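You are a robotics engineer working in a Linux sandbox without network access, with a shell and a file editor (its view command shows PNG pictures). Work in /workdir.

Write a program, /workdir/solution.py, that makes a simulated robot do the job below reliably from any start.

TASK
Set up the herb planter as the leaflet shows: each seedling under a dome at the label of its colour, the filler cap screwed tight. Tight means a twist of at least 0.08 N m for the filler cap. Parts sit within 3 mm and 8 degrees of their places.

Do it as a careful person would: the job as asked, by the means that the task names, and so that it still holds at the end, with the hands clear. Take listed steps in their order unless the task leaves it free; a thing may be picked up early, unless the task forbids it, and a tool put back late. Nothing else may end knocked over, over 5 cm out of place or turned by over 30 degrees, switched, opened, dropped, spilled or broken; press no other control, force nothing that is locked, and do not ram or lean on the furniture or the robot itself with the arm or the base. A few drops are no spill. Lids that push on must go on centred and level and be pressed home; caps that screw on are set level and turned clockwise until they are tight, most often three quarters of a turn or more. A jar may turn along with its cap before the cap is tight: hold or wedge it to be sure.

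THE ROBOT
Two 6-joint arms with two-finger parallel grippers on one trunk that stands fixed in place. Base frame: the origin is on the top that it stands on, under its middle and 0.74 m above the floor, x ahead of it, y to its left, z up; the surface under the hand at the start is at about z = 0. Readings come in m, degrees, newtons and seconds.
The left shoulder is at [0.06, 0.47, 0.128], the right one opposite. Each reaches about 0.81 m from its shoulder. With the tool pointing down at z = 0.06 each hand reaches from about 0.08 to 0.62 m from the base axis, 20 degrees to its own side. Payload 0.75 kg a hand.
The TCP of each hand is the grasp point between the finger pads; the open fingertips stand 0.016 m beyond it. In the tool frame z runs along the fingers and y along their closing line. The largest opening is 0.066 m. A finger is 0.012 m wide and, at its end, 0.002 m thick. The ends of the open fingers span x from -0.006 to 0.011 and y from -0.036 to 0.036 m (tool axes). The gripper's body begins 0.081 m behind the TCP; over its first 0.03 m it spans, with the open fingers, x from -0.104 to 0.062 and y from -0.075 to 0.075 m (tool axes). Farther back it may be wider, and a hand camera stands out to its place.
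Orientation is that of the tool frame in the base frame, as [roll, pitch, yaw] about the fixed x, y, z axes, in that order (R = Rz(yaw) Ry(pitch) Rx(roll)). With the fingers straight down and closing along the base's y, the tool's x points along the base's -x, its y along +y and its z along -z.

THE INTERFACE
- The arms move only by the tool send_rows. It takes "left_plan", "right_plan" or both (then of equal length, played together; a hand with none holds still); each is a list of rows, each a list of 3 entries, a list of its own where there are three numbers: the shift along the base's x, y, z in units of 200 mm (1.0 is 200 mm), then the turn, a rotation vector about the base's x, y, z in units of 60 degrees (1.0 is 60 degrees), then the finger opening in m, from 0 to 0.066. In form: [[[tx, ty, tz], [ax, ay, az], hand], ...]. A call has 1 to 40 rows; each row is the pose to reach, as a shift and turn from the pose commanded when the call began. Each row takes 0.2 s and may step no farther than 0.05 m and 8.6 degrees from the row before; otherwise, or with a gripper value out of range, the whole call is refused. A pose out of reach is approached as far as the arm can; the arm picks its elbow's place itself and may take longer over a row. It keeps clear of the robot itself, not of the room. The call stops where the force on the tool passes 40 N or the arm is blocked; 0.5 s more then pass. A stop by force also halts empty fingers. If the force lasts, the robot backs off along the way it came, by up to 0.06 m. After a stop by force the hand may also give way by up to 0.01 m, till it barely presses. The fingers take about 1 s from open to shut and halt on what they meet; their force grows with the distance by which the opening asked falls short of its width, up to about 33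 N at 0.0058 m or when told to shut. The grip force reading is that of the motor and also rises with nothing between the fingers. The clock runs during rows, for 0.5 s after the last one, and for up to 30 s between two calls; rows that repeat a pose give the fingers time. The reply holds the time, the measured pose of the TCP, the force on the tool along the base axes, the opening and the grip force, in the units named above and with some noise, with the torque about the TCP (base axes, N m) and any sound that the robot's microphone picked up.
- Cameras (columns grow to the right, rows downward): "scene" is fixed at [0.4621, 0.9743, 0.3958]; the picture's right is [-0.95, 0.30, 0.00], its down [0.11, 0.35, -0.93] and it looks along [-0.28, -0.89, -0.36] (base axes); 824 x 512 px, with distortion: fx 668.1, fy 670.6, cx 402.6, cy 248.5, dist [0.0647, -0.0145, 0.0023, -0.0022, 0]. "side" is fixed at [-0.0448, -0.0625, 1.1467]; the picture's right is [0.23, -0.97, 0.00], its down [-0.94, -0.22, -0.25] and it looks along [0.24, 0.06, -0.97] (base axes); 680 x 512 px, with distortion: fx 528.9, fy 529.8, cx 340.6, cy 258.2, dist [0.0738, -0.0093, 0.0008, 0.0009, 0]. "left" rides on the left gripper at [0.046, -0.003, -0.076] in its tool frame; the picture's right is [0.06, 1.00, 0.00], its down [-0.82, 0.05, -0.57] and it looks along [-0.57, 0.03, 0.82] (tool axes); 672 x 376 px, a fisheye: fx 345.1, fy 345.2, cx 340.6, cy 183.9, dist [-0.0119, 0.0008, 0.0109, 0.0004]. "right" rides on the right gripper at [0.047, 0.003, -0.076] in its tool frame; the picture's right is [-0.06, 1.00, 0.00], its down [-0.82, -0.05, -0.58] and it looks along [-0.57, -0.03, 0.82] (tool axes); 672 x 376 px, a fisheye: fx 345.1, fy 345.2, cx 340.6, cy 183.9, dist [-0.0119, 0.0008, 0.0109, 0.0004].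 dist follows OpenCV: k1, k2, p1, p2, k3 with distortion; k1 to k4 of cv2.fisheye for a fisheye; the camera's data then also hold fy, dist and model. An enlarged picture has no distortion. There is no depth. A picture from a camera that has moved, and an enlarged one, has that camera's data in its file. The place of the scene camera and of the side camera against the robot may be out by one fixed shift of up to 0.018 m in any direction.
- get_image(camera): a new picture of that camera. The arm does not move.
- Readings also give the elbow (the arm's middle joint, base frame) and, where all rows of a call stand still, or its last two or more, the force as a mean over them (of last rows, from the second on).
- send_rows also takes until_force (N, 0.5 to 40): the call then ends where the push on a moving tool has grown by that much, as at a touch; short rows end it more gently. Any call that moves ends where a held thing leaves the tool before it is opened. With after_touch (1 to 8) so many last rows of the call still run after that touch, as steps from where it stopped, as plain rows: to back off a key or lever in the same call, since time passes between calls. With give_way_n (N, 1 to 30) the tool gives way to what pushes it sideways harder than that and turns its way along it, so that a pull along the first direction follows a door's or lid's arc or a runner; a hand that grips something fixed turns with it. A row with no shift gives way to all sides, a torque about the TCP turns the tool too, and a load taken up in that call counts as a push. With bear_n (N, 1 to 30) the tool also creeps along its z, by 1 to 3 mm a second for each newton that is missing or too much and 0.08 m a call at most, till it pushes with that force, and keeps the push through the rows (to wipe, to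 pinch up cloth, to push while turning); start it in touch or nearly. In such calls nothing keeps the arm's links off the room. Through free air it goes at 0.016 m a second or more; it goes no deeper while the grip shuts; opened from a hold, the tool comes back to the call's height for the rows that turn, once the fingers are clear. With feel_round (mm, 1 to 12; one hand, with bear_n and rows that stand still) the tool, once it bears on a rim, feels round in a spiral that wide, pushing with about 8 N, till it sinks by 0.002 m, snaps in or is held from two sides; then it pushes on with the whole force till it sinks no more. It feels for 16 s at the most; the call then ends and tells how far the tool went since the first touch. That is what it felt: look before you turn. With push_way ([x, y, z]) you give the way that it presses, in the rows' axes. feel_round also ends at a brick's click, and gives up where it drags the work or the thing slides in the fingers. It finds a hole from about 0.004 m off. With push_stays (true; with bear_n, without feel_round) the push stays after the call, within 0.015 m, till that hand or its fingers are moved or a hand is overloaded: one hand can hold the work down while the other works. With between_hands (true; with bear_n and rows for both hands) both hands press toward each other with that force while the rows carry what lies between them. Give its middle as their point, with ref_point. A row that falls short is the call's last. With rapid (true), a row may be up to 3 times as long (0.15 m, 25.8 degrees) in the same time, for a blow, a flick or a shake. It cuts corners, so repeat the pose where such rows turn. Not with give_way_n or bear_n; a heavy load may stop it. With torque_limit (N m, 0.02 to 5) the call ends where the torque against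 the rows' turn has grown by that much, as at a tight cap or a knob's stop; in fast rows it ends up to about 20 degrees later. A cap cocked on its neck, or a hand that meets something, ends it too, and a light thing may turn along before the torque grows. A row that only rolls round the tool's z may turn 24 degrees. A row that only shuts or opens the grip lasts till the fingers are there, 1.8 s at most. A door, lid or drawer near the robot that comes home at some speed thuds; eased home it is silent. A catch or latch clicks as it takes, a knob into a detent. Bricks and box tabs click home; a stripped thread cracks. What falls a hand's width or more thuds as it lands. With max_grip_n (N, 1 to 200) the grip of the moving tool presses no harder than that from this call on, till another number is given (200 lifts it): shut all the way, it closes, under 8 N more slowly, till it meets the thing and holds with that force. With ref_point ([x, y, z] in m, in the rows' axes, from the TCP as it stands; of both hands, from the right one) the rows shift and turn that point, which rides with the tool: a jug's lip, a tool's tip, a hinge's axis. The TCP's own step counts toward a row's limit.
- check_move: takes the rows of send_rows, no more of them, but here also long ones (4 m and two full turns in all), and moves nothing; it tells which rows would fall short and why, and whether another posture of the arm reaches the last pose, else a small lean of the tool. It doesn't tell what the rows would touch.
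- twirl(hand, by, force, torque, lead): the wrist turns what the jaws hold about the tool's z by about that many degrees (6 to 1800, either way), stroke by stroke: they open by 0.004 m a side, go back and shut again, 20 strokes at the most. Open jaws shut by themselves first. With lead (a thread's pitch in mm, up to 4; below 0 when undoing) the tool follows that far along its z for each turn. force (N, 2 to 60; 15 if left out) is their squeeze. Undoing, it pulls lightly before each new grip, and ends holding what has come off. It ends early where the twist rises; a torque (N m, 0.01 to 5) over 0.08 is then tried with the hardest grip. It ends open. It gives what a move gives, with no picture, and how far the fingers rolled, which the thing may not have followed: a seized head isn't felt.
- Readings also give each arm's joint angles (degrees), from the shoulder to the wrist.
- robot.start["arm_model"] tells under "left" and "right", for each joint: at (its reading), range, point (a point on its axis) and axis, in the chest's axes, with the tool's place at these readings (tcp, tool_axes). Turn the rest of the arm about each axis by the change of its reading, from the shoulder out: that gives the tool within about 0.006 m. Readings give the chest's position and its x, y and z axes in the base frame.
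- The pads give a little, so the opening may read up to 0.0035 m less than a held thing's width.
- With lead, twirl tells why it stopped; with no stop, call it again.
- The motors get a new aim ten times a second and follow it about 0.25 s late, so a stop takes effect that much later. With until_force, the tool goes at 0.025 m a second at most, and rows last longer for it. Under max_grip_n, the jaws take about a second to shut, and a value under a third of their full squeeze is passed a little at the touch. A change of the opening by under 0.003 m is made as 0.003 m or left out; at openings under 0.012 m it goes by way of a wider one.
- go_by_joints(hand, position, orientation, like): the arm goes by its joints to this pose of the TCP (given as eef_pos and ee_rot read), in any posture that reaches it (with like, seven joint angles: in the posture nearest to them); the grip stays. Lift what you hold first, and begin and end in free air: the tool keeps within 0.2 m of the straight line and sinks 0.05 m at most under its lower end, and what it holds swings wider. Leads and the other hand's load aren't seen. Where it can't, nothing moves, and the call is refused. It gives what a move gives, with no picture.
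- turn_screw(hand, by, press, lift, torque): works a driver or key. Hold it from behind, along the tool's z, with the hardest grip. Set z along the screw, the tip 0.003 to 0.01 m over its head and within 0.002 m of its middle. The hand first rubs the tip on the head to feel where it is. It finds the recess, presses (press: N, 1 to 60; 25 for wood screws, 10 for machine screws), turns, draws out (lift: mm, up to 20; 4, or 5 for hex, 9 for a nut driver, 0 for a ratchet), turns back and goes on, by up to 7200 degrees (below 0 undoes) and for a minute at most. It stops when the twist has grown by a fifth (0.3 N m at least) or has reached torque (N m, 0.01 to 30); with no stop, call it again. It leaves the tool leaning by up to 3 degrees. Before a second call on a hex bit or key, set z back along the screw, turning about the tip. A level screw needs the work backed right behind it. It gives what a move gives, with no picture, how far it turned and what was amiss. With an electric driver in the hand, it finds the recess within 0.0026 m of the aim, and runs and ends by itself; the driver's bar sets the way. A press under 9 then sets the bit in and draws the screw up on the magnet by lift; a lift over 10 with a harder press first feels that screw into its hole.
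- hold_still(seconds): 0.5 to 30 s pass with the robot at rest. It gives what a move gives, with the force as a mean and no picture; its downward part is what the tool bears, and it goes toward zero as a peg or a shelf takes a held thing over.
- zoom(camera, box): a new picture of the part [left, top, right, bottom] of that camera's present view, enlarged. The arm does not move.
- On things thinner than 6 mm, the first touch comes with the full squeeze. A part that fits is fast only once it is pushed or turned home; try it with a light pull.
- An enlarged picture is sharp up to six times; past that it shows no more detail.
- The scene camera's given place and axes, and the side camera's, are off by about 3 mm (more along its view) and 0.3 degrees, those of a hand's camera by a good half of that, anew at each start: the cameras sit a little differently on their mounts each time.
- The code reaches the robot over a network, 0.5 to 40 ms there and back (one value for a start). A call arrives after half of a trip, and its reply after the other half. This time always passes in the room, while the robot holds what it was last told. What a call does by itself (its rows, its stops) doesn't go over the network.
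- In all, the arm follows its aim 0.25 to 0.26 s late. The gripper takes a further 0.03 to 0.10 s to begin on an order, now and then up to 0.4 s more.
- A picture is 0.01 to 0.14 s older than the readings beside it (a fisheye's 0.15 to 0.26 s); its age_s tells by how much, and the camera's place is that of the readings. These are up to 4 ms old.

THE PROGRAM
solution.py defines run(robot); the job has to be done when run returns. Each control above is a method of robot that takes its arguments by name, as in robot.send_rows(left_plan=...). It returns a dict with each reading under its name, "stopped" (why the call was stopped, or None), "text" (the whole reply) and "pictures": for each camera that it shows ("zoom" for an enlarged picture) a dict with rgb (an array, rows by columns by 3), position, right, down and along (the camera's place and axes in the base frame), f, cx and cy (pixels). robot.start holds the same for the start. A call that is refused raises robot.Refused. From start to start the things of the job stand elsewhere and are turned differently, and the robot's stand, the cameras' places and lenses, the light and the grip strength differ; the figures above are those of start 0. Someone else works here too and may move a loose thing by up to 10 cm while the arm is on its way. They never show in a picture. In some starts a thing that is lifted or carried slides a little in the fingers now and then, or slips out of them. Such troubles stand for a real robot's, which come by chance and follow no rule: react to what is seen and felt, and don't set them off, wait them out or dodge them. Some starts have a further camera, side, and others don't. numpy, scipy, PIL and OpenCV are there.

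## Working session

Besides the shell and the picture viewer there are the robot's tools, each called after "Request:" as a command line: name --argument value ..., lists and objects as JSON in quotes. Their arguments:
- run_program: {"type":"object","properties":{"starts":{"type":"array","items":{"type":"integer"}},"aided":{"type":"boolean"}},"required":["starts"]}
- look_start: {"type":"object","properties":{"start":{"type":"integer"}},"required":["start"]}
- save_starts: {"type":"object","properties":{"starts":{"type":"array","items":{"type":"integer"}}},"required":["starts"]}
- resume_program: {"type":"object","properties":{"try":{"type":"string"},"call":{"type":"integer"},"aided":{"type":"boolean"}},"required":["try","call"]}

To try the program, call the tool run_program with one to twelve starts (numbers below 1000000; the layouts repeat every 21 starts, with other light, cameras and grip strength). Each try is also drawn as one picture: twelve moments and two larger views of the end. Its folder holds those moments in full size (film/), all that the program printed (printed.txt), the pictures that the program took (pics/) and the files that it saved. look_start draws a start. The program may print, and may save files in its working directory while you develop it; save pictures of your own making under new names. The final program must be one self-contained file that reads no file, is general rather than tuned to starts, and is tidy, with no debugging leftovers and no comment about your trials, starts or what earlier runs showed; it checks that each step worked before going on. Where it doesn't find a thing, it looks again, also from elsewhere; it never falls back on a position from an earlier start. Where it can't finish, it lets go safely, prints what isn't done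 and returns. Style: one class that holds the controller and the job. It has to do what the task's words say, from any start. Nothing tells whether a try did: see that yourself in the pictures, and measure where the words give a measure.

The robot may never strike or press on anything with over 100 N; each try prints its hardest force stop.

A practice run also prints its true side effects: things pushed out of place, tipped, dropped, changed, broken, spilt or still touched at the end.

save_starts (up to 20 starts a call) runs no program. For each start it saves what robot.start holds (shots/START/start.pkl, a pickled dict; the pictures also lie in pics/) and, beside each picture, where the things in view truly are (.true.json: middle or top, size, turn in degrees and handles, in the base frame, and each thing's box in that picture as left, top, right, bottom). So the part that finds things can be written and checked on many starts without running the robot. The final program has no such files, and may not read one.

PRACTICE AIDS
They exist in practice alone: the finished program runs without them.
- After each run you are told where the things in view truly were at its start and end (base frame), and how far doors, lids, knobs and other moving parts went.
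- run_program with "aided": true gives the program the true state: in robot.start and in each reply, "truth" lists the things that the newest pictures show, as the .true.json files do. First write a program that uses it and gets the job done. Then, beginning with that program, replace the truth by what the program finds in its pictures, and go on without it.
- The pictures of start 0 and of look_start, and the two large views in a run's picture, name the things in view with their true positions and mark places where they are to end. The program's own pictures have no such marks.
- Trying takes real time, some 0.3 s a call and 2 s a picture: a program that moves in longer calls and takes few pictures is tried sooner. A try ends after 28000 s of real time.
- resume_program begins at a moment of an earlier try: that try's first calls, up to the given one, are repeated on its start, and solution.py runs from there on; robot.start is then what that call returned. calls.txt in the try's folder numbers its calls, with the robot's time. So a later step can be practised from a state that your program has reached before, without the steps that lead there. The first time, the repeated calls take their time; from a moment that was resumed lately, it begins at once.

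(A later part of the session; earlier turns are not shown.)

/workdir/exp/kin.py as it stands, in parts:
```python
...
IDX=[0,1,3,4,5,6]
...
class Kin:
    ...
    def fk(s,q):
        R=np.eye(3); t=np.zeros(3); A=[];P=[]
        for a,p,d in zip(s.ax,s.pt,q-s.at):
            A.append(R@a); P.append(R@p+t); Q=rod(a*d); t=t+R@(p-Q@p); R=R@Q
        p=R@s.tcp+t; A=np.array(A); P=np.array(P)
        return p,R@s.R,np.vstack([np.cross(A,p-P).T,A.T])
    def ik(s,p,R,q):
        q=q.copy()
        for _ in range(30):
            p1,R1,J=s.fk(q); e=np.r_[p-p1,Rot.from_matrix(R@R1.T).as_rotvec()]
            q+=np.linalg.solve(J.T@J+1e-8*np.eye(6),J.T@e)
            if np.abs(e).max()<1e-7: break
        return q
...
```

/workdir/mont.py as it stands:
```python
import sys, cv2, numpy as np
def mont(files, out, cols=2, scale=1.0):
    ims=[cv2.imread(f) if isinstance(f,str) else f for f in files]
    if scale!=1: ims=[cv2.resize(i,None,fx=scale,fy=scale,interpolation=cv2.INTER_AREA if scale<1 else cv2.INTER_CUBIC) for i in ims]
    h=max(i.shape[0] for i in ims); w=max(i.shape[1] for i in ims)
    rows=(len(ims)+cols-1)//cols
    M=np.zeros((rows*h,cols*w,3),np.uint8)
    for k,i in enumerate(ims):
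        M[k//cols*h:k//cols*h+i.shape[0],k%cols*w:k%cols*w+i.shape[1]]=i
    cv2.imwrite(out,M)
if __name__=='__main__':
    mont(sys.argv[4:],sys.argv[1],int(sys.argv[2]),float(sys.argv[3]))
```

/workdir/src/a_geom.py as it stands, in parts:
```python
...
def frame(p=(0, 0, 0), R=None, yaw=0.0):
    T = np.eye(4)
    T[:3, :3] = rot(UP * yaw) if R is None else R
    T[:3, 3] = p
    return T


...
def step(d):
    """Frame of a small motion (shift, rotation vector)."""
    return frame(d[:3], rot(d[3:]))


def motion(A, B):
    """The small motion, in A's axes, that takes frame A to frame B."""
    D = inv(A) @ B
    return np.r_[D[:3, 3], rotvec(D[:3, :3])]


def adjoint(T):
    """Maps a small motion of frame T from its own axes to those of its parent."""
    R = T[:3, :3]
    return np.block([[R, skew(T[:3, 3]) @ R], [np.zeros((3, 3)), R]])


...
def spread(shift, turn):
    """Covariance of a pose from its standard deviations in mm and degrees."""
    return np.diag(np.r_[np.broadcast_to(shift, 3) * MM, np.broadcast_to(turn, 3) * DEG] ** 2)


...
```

View /workdir/tmp/a.png

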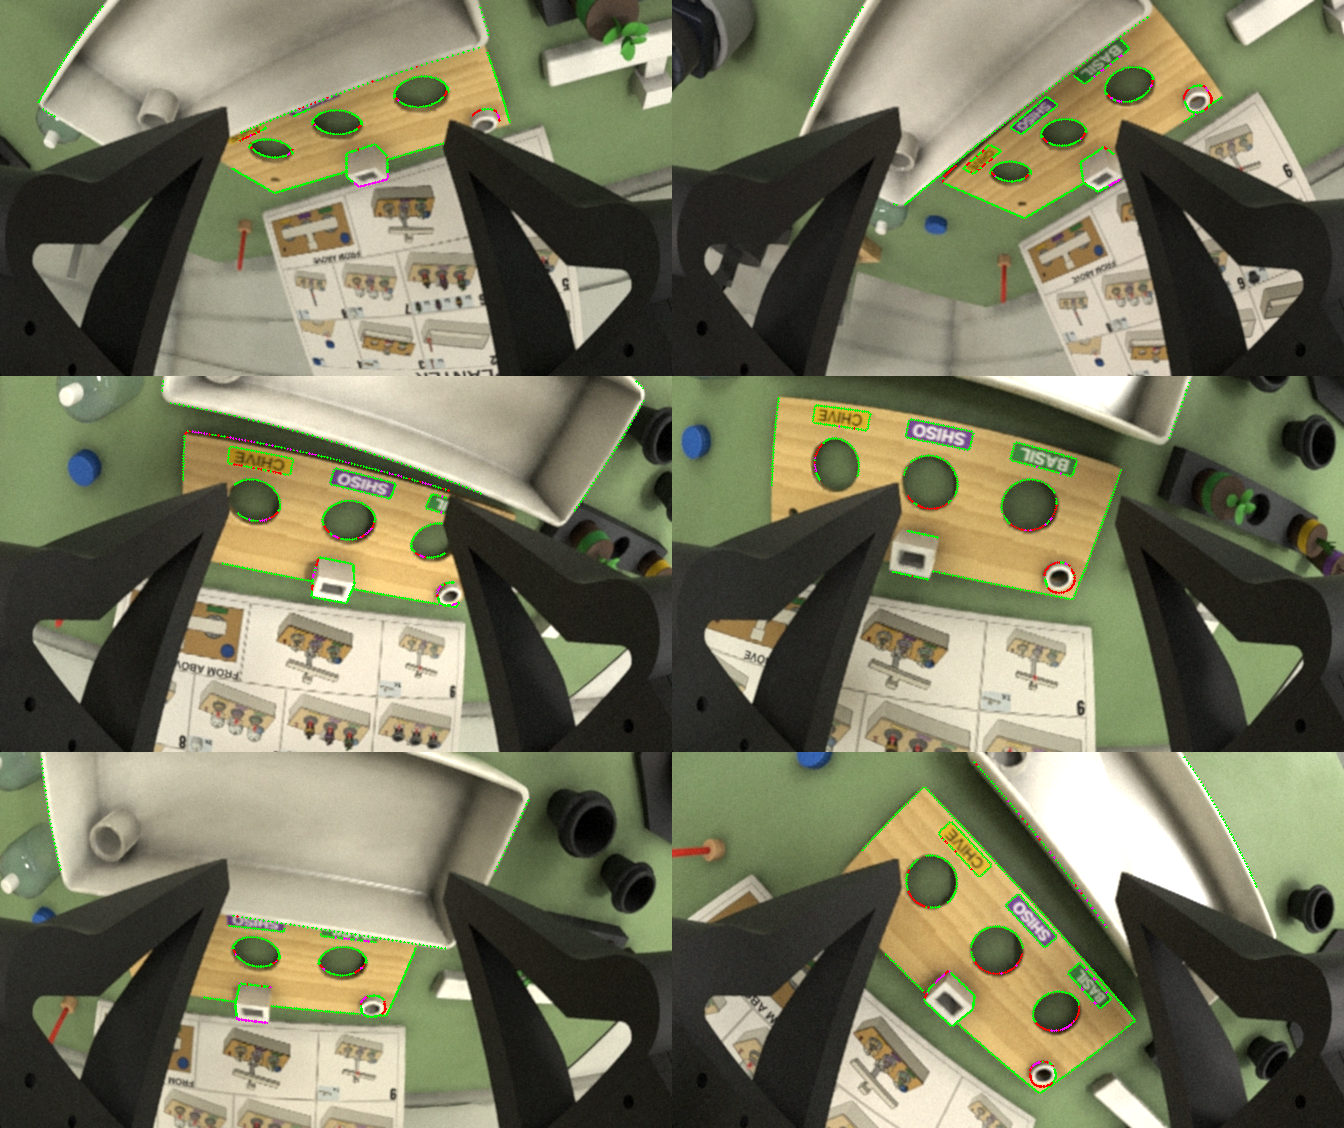

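```bash
cd /workdir; python3 exp/cal1.py runs/006_start12 > tmp/o12 & python3 exp/cal1.py runs/006_start8 > tmp/o8; wait; cat > exp/cal2.py <<'E'
exec(open('/workdir/exp/vtest.py').read())
from kin import Kin,IDX
from scipy.optimize import least_squares
def solve(run,mode,verbose=False):
    W,out,am=pickle.load(open(run+'/cal.pkl','rb')); K={h:Kin(am[h]) for h in am}
    data=[]
    for r in out:
        if 'deck' not in r or r['deck'][3]<150: continue
        h=r['h']; q=K[h].ik(r['tool'][:3,3],r['tool'][:3,:3],np.radians(r['last'][h+'_joint angles'])[IDX]); p,R,J=K[h].fk(q)
        tau=J.T@np.r_[r['last'][h+'_contact_force'],r['last'][h+'_ft_torque']]
        g=-J[2]  # lever of gravity at the tool
        Jw=J[2]+np.cross(J[3:].T,-R[:,2]*.13)[:,2]
        data.append((h,q,inv(r['tool'])@r['cam'],r,tau,Jw))
    def model(x,h,q,tau,Jw):
        y=x[6+(h=='right')*30:][:30]; dq=y[:6]*DEG
        if 'g' in mode: dq=dq+y[12:18]*DEG*Jw/.3
        if 't' in mode: dq=dq+y[18:24]*DEG*tau/3
        if 's' in mode: dq=dq+y[24:30]*DEG*(q-np.radians([50,10,90,0,85,0]))
        p,R,_=K[h].fk(q+dq); return frame(p,R),step(np.r_[y[6:9]*MM,y[9:12]*DEG])
    def res(x,full=False):
        o=[];E=[]
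        Ws={'deck':W['deck']@step(np.r_[x[0]*MM,x[1]*MM,0,0,0,x[2]*DEG]),'tank':W['tank']@step(np.r_[x[3]*MM,x[4]*MM,0,0,0,x[5]*DEG])}
        for h,q,M,r,tau,Jw in data:
            T,m=model(x,h,q,tau,Jw); cam=T@M@m
            pose=r['deck'][0]; Tm=Ws['deck']@inv(pose)@inv(M@m); e=motion(T,Tm); E.append(np.r_[T[:3,:3]@e[:3]*1e3,T[:3,:3]@e[3:]/DEG])
            o+=list(E[-1]/[.5,.5,.5,.15,.15,.15])
        if full: return np.array(E)
        pri=np.r_[.3,.3,.3,.3,.3,.3,np.tile(np.r_[[3]*6,2,2,2,.2,.2,.2,[1]*6,[.5]*6,[1]*6],2)]
        return np.r_[o,x/pri]
    s=least_squares(res,np.zeros(66),loss='soft_l1'); E=res(s.x,True)
    print(run,mode,'rms',np.sqrt((E**2).mean(0)))
    for k,h in enumerate(('left','right')):
        y=s.x[6+30*k:][:30]; print('  ',h[0],'off',y[:6],'mount',y[6:12],*[(c,y[a:a+6]) for c,a in (('g',12),('t',18),('s',24)) if c in mode])
    if verbose: print(E)
for run in ('runs/006_start0','runs/006_start12','runs/006_start8'):
    for mode in ('','g','t','s'): solve(run,mode)
E
python3 exp/cal2.py
```

```text
Still running in the background as job /tmp/bash_jobs.1000/1ba27de67933 (pid 1476).
```

```bash
cat /tmp/bash_jobs.1000/1ba27de67933/stdout; top -b -n1 | head -12
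```

```text
runs/006_start0  rms [ 1.33  0.57  1.39  0.17  0.26  0.12]
   l off [-0.74  0.20 -0.60 -0.51  0.42  1.06] mount [ 1.85 -1.05 -0.31 -0.24 -0.08 -0.07]
   r off [ 0.37  0.66 -0.65  0.92 -3.25 -0.54] mount [ 0.97  0.22 -5.49 -0.14  0.07  0.03]
runs/006_start0 g rms [ 1.14  0.60  1.26  0.20  0.24  0.12]
   l off [-0.58  0.67 -1.29 -0.50  0.46  1.15] mount [ 1.73 -0.89 -0.41 -0.25 -0.09 -0.08] ('g', array([-0.00,  0.21, -0.50,  0.50,  0.04,  0.00]))
   r off [ 0.38 -0.57 -0.26  0.88 -3.31 -0.45] mount [ 1.06 -0.53 -5.18 -0.13  0.10  0.05] ('g', array([ 0.00, -0.63,  0.07,  0.06, -0.80, -0.00]))
runs/006_start0 t rms [ 1.30  0.55  1.43  0.16  0.25  0.12]
   l off [-0.71  0.20 -0.62 -0.50  0.46  1.07] mount [ 1.84 -1.18 -0.15 -0.25 -0.07 -0.07] ('t', array([-0.05, -0.03,  0.02, -0.03, -0.05,  0.02]))
   r off [ 0.41  0.59 -0.63  0.91 -3.21 -0.50] mount [ 0.96 -0.03 -5.24 -0.13  0.06  0.03] ('t', array([-0.07,  0.05,  0.03,  0.18, -0.08, -0.02]))
runs/006_start0 s rms [ 1.24  0.58  1.32  0.21  0.24  0.10]
   l off [-0.43  0.65 -1.08 -0.50  0.55  1.20] mount [ 1.62 -0.79 -0.34 -0.26 -0.09 -0.08] ('s', array([-0.08, -0.02,  0.38,  0.20,  0.26, -0.04]))
   r off [ 0.23 -0.14 -0.07  0.89 -3.13 -0.40] mount [ 1.01 -1.37 -3.53 -0.17  0.09  0.05] ('s', array([ 0.49,  0.48, -0.24, -0.19, -0.52, -0.01]))
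runs/006_start12  rms [ 3.44  1.33  2.17  0.24  0.46  0.19]
   l off [-0.80  0.83 -1.22  1.30  0.87 -3.03] mount [ 1.27 -0.02 -6.50 -0.15  0.17  0.10]
   r off [ 0.18 -0.04  0.41 -0.44 -2.00 -3.91] mount [ 1.73  2.01 -1.95 -0.08 -0.24 -0.18]
runs/006_start12 g rms [ 3.27  1.30  2.12  0.27  0.46  0.20]
   l off [-0.72 -0.36 -1.64  1.27  0.79 -2.70] mount [-0.00 -0.67 -5.28 -0.04  0.17  0.12] ('g', array([-0.00, -0.57, -0.65,  0.91, -2.02, -0.00]))
   r off [ 0.42 -0.87  1.00 -0.45 -1.83 -3.90] mount [ 1.89  1.46 -0.64 -0.07 -0.24 -0.17] ('g', array([ 0.00, -0.38,  0.49,  0.50, -3.65,  0.00]))
runs/006_start12 t rms [ 3.31  1.39  1.93  0.21  0.46  0.20]
   l off [-0.82  0.41 -0.80  1.29  0.88 -2.82] mount [-1.08 -0.50 -6.86 -0.08  0.18  0.14] ('t', array([ 0.35, -0.18,  0.26, -0.37, -0.47, -0.05]))
   r off [ 0.58 -0.17  0.59 -0.45 -2.00 -3.69] mount [ 2.23  2.45 -1.92 -0.09 -0.24 -0.18] ('t', array([ 0.13, -0.16,  0.16, -0.27, -0.26, -0.03]))
runs/006_start12 s rms [ 3.29  1.27  2.14  0.27  0.46  0.19]
   l off [-0.82  0.65 -1.15  1.27  0.88 -2.84] mount [-0.18 -0.51 -5.24  0.05  0.16  0.12] ('s', array([-0.27,  0.73,  0.52,  0.58,  0.03,  0.07]))
   r off [ 0.34 -0.39  0.58 -0.46 -1.85 -3.92] mount [ 1.90  1.36 -1.08 -0.07 -0.24 -0.17] ('s', array([-0.17,  0.21, -0.20,  0.07, -0.58, -0.06]))
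runs/006_start8  rms [ 2.10  0.97  1.83  0.24  0.31  0.15]
   l off [ 0.05  0.44 -0.27 -0.29  0.99  0.27] mount [ 1.14  0.55 -1.98 -0.32 -0.10 -0.07]
   r off [ 1.60  1.38 -1.05 -5.52  1.48 -0.41] mount [ 2.84  0.92 -4.16 -0.12  0.12  0.05]
runs/006_start8 g rms [ 1.99  0.99  1.79  0.21  0.32  0.15]
   l off [-0.04  0.97 -2.17 -0.30  1.02  0.24] mount [ 1.19  0.72 -2.01 -0.30 -0.11 -0.08] ('g', array([ 0.00,  0.25, -1.74,  1.59,  0.11, -0.00]))
   r off [ 1.48  1.48 -3.36 -5.52  1.60 -0.58] mount [ 2.64  0.70 -3.89 -0.13  0.12  0.05] ('g', array([ 0.00, -0.01, -2.06,  0.20, -0.90, -0.00]))
runs/006_start8 t rms [ 2.02  0.98  1.86  0.22  0.32  0.15]
   l off [-0.01  0.51 -0.29 -0.30  0.92  0.22] mount [ 1.24  0.96 -2.54 -0.32 -0.11 -0.08] ('t', array([ 0.14,  0.08, -0.04, -0.48,  0.01,  0.01]))
   r off [ 1.52  1.44 -1.13 -5.52  1.51 -0.49] mount [ 2.75  0.87 -4.05 -0.13  0.12  0.05] ('t', array([ 0.08, -0.00, -0.04,  0.37,  0.01,  0.13]))
runs/006_start8 s rms [ 1.58  0.93  1.70  0.20  0.31  0.22]
   l off [-0.19  0.74 -0.45 -0.30  1.02  0.14] mount [ 1.38  0.67 -2.31 -0.31 -0.11 -0.08] ('s', array([-0.17, -0.01,  0.42,  0.38,  0.30, -0.07]))
   r off [ 1.58  1.96 -1.67 -5.54  1.75 -0.72] mount [ 2.34 -0.01 -5.11 -0.17  0.14  0.06] ('s', array([-1.23,  0.67,  1.11, -0.33,  0.67, -0.25]))
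top - 13:24:10 up 37 min,  0 users,  load average: 1.45, 1.12, 0.69
Tasks: 81 total, 2 running, 79 sleep, 0 d-sleep, 0 stopped, 0 zombie
%Cpu(s):  0.0 us,  4.7 sy,  0.0 ni, 95.3 id,  0.0 wa,  0.0 hi,  0.0 si,  0.0 st 
MiB Mem :   3984.7 total,   3514.0 free,    296.4 used,    391.5 buff/cache     
MiB Swap:      0.0 total,      0.0 free,      0.0 used.   3688.3 avail Mem 

  PID USER      PR  NI    VIRT    RES    SHR S  %CPU  %MEM     TIME+ COMMAND
 1618 agent     20   0    8484   5576   3320 R   4.8   0.1   0:00.02 top
    1 root      10 -10   67360  13288   9960 S   0.0   0.3   0:23.63 process_a+
    2 root      20   0       0      0      0 S   0.0   0.0   0:00.00 kthreadd
    3 root      20   0       0      0      0 S   0.0   0.0   0:00.00 pool_work+
    4 root       0 -20       0      0      0 I   0.0   0.0   0:00.00 kworker/R+
```

```bash
cd /workdir; cat > exp/cal2.py <<'E'
exec(open('/workdir/exp/vtest.py').read())
from kin import Kin,IDX
def solve(run,mode,verbose=False):
    W,out,am=pickle.load(open(run+'/cal.pkl','rb')); K={h:Kin(am[h]) for h in am}; W=dict(W)
    x=np.zeros(66); pri=np.r_[.3*MM,.3*MM,.3*DEG,.5*MM,.5*MM,.3*DEG,np.tile(np.r_[[3*DEG]*6,[2*MM]*3,[.2*DEG]*3,[1*DEG]*6,[.5*DEG]*6,[1*DEG]*6],2)]
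    data=[]
    for r in out:
        h=r['h']; q=K[h].ik(r['tool'][:3,3],r['tool'][:3,:3],np.radians(r['last'][h+'_joint angles'])[IDX]); p,R,J=K[h].fk(q)
        tau=J.T@np.r_[r['last'][h+'_contact_force'],r['last'][h+'_ft_torque']]
        Jw=J[2]+np.cross(J[3:].T,-R[:,2]*.13)[:,2]
        F=[np.ones(6),Jw/.3*('g' in mode),tau/3*('t' in mode),(q-np.radians([50,10,90,0,85,0]))*('s' in mode)]
        data.append((h,q,inv(r['tool'])@r['cam'],r,F))
    for it in range(6):
        A=np.diag(1/pri**2); b=-x/pri**2; chi=[]; E=[]
        for h,q,M,r,F in data:
            o=6+30*(h=='right'); y=x[o:o+30]; dq=y[:6]+F[1]*y[12:18]+F[2]*y[18:24]+F[3]*y[24:30]
            p,R,J=K[h].fk(q+dq); T=frame(p,R); cam=T@M@step(y[6:12]); Jt=np.vstack([R.T@J[:3],R.T@J[3:]])
            I=np.zeros((6,6)); v=np.zeros(6)
            for k,n in enumerate(('deck','tank')):
                if n not in r or r[n][2]<.7: continue
                Wn=W[n]@step(np.r_[x[3*k],x[3*k+1],0,0,0,x[3*k+2]]); e=motion(inv(cam)@Wn,r[n][0]); H=np.zeros((6,66))
                H[[0,1,5],[3*k,3*k+1,3*k+2]]=1; G=-adjoint(inv(Wn)@T); H[:,o+6:o+12]=-adjoint(inv(Wn)@cam)
                for f,a in zip(F,(0,12,18,24)): H[:,o+a:o+a+6]=G@Jt*f
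                L=r[n][1]*.1; L=L@np.linalg.inv(np.eye(6)+spread(.3,.1)@L); c=e@L@e; w=1/(1+c/(30 if it>1 else 1e4))
                A+=w*H.T@L@H; b+=w*H.T@L@e; chi.append(c); I+=G.T@L@G; v+=G.T@L@e
            e=np.linalg.solve(I+np.linalg.inv(spread(2,.5)),v); E.append(np.r_[R@e[:3]*1e3,R@e[3:]/DEG])
        x+=np.linalg.solve(A,b)
    E=np.array(E); print(run,mode,'chi median %.1f'%np.median(chi),'rms',np.sqrt((E**2).mean(0)),'mad',1.5*np.median(abs(E),0))
    for k,h in enumerate(('left','right')):
        y=x[6+30*k:][:30]; print('  ',h[0],'off',y[:6]/DEG,'mount',y[6:9]/MM,y[9:12]/DEG,*[(c,y[a:a+6]/DEG) for c,a in (('g',12),('t',18),('s',24)) if c in mode])
for run in ('runs/006_start0','runs/006_start12','runs/006_start8'):
    for mode in sys.argv[1].split(','): solve(run,mode)
E
timeout 300 python3 exp/cal2.py ,g,t
cat > exp/cal3.py <<'E'
exec(open('/workdir/exp/vtest.py').read())
im=np.full((700,1600,3),255,np.uint8); acc={}
for run in ('runs/006_start0','runs/006_start12','runs/006_start8'):
    W,out,am=pickle.load(open(run+'/cal.pkl','rb'))
    for r in out:
        if 'deck' not in r or r['deck'][2]<.7: continue
        pose,_,_,_,e,res,q=r['deck']
        for P,x,qq in zip(e['P'],res,q):
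            if qq>.3: acc.setdefault(tuple((P*1000).round(1)),[]).append(x)
for P,v in acc.items():
    if len(v)<4: continue
    m=np.median(v); c=(int(np.clip(-m*300,0,255)),0,int(np.clip(m*300,0,255))); s=np.mean(np.abs(np.array(v)-m))
    cv2.circle(im,(int(800+P[0]*5+(P[2]-14)*1.5),int(360-P[1]*5-(P[2]-14)*1.5)),int(2+min(s,1.5)*4),c,-1)
cv2.imwrite('tmp/a.png',im)
E
python3 exp/cal3.py
```

```text
runs/006_start0  chi median 3.7 rms [ 1.46  1.83  1.07  0.17  0.26  0.17] mad [ 0.72  0.34  1.00  0.10  0.19  0.09]
   l off [-0.06 -0.02 -0.31 -0.52  0.26  1.13] mount [ 1.49 -1.03 -0.29] [-0.17 -0.04 -0.06]
   r off [ 0.58 -0.01  0.23  1.16 -3.41  0.10] mount [ 3.55 -2.21 -5.34] [-0.23 -0.18 -0.15]
runs/006_start0 g chi median 3.7 rms [ 1.45  1.74  0.91  0.18  0.22  0.16] mad [ 0.82  0.65  0.96  0.09  0.19  0.10]
   l off [ 0.01  0.18 -1.14 -0.50  0.35  1.22] mount [ 1.32 -1.13  0.09] [-0.16 -0.05 -0.06] ('g', array([ 0.00,  0.07, -0.63,  0.06,  0.11,  0.00]))
   r off [ 0.59 -1.20  2.49  1.12 -3.82  0.02] mount [ 3.03 -1.48 -4.68] [-0.12 -0.12 -0.11] ('g', array([ 0.00, -0.41,  1.40, -0.83,  0.13,  0.00]))
runs/006_start0 t chi median 3.8 rms [ 1.43  1.83  1.02  0.19  0.25  0.17] mad [ 0.78  0.53  0.88  0.13  0.18  0.09]
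   l off [-0.04 -0.02 -0.34 -0.50  0.29  1.20] mount [ 1.29 -1.10 -0.11] [-0.16 -0.03 -0.05] ('t', array([-0.04, -0.01,  0.02, -0.17, -0.03,  0.04]))
   r off [ 0.61 -0.24  0.56  1.14 -3.61  0.07] mount [ 3.22 -1.93 -5.25] [-0.23 -0.17 -0.14] ('t', array([-0.13,  0.17, -0.05,  0.10,  0.07, -0.09]))
runs/006_start12  chi median 7.1 rms [ 2.12  1.95  2.21  0.24  0.36  0.23] mad [ 1.21  0.99  0.93  0.14  0.21  0.10]
   l off [-0.72 -0.75  0.49  1.16  0.20 -3.17] mount [ 0.04 -0.85 -1.21] [ 0.04 -0.02  0.01]
   r off [ 0.44 -0.28  0.32 -0.02 -1.53 -3.60] mount [ 1.32 -0.08 -0.49] [-0.21 -0.10 -0.10]
runs/006_start12 g chi median 6.7 rms [ 2.03  1.88  2.19  0.25  0.33  0.24] mad [ 1.14  0.89  0.97  0.16  0.20  0.11]
   l off [-0.66 -0.54  0.38  1.16  0.21 -3.12] mount [-0.11 -0.90 -1.32] [ 0.04 -0.01  0.02] ('g', array([ 0.00,  0.06,  0.04,  0.47, -0.81, -0.00]))
   r off [ 0.43 -1.31  0.56 -0.04 -1.66 -3.61] mount [ 1.46 -0.30  0.35] [-0.08 -0.12 -0.12] ('g', array([ 0.00, -0.44, -0.14, -1.89, -0.99, -0.00]))
runs/006_start12 t chi median 6.4 rms [ 2.11  1.92  2.23  0.24  0.36  0.23] mad [ 1.13  1.08  0.94  0.17  0.19  0.11]
   l off [-0.71 -0.70  0.43  1.18  0.23 -3.19] mount [-0.01 -0.90 -1.32] [ 0.03 -0.00  0.02] ('t', array([ 0.01,  0.04, -0.03,  0.17,  0.02, -0.12]))
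   r off [ 0.43 -0.36  0.40 -0.01 -1.54 -3.58] mount [ 1.46 -0.32 -0.39] [-0.21 -0.12 -0.11] ('t', array([-0.14, -0.04,  0.05, -0.10, -0.06, -0.14]))
runs/006_start8  chi median 8.3 rms [ 1.26  1.21  0.97  0.25  0.23  0.23] mad [ 0.94  1.20  0.83  0.17  0.23  0.09]
   l off [-0.32 -0.07  0.33 -0.06  0.55 -0.07] mount [-0.03  0.02 -0.73] [-0.22  0.09  0.07]
   r off [ 1.34  0.98 -0.45 -5.37  0.92 -0.71] mount [ 3.50  1.82 -2.80] [ 0.12 -0.01 -0.06]
runs/006_start8 g chi median 4.6 rms [ 0.98  1.21  0.83  0.24  0.26  0.21] mad [ 0.58  1.05  0.61  0.13  0.18  0.07]
   l off [-0.34  0.64 -1.37 -0.11  0.85 -0.08] mount [ 0.44  0.08 -1.10] [-0.26  0.05  0.03] ('g', array([ 0.00,  0.22, -1.19,  1.34, -0.16, -0.00]))
   r off [ 1.18  2.76 -2.88 -5.26  1.68 -0.87] mount [ 3.55 -0.50 -3.06] [-0.20 -0.01 -0.06] ('g', array([ 0.00,  0.74, -1.23,  2.03, -2.05,  0.00]))
runs/006_start8 t chi median 7.0 rms [ 1.16  1.22  1.01  0.24  0.26  0.22] mad [ 0.85  1.20  0.68  0.21  0.22  0.09]
   l off [-0.35  0.09  0.27 -0.06  0.56 -0.04] mount [ 0.04  0.43 -1.77] [-0.27  0.08  0.06] ('t', array([ 0.06,  0.01,  0.00, -0.68, -0.01,  0.17]))
   r off [ 1.36  1.02 -0.68 -5.35  1.13 -0.76] mount [ 3.29  1.23 -1.32] [ 0.18 -0.02 -0.06] ('t', array([-0.11, -0.11, -0.04,  1.39,  0.01,  0.18]))
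```

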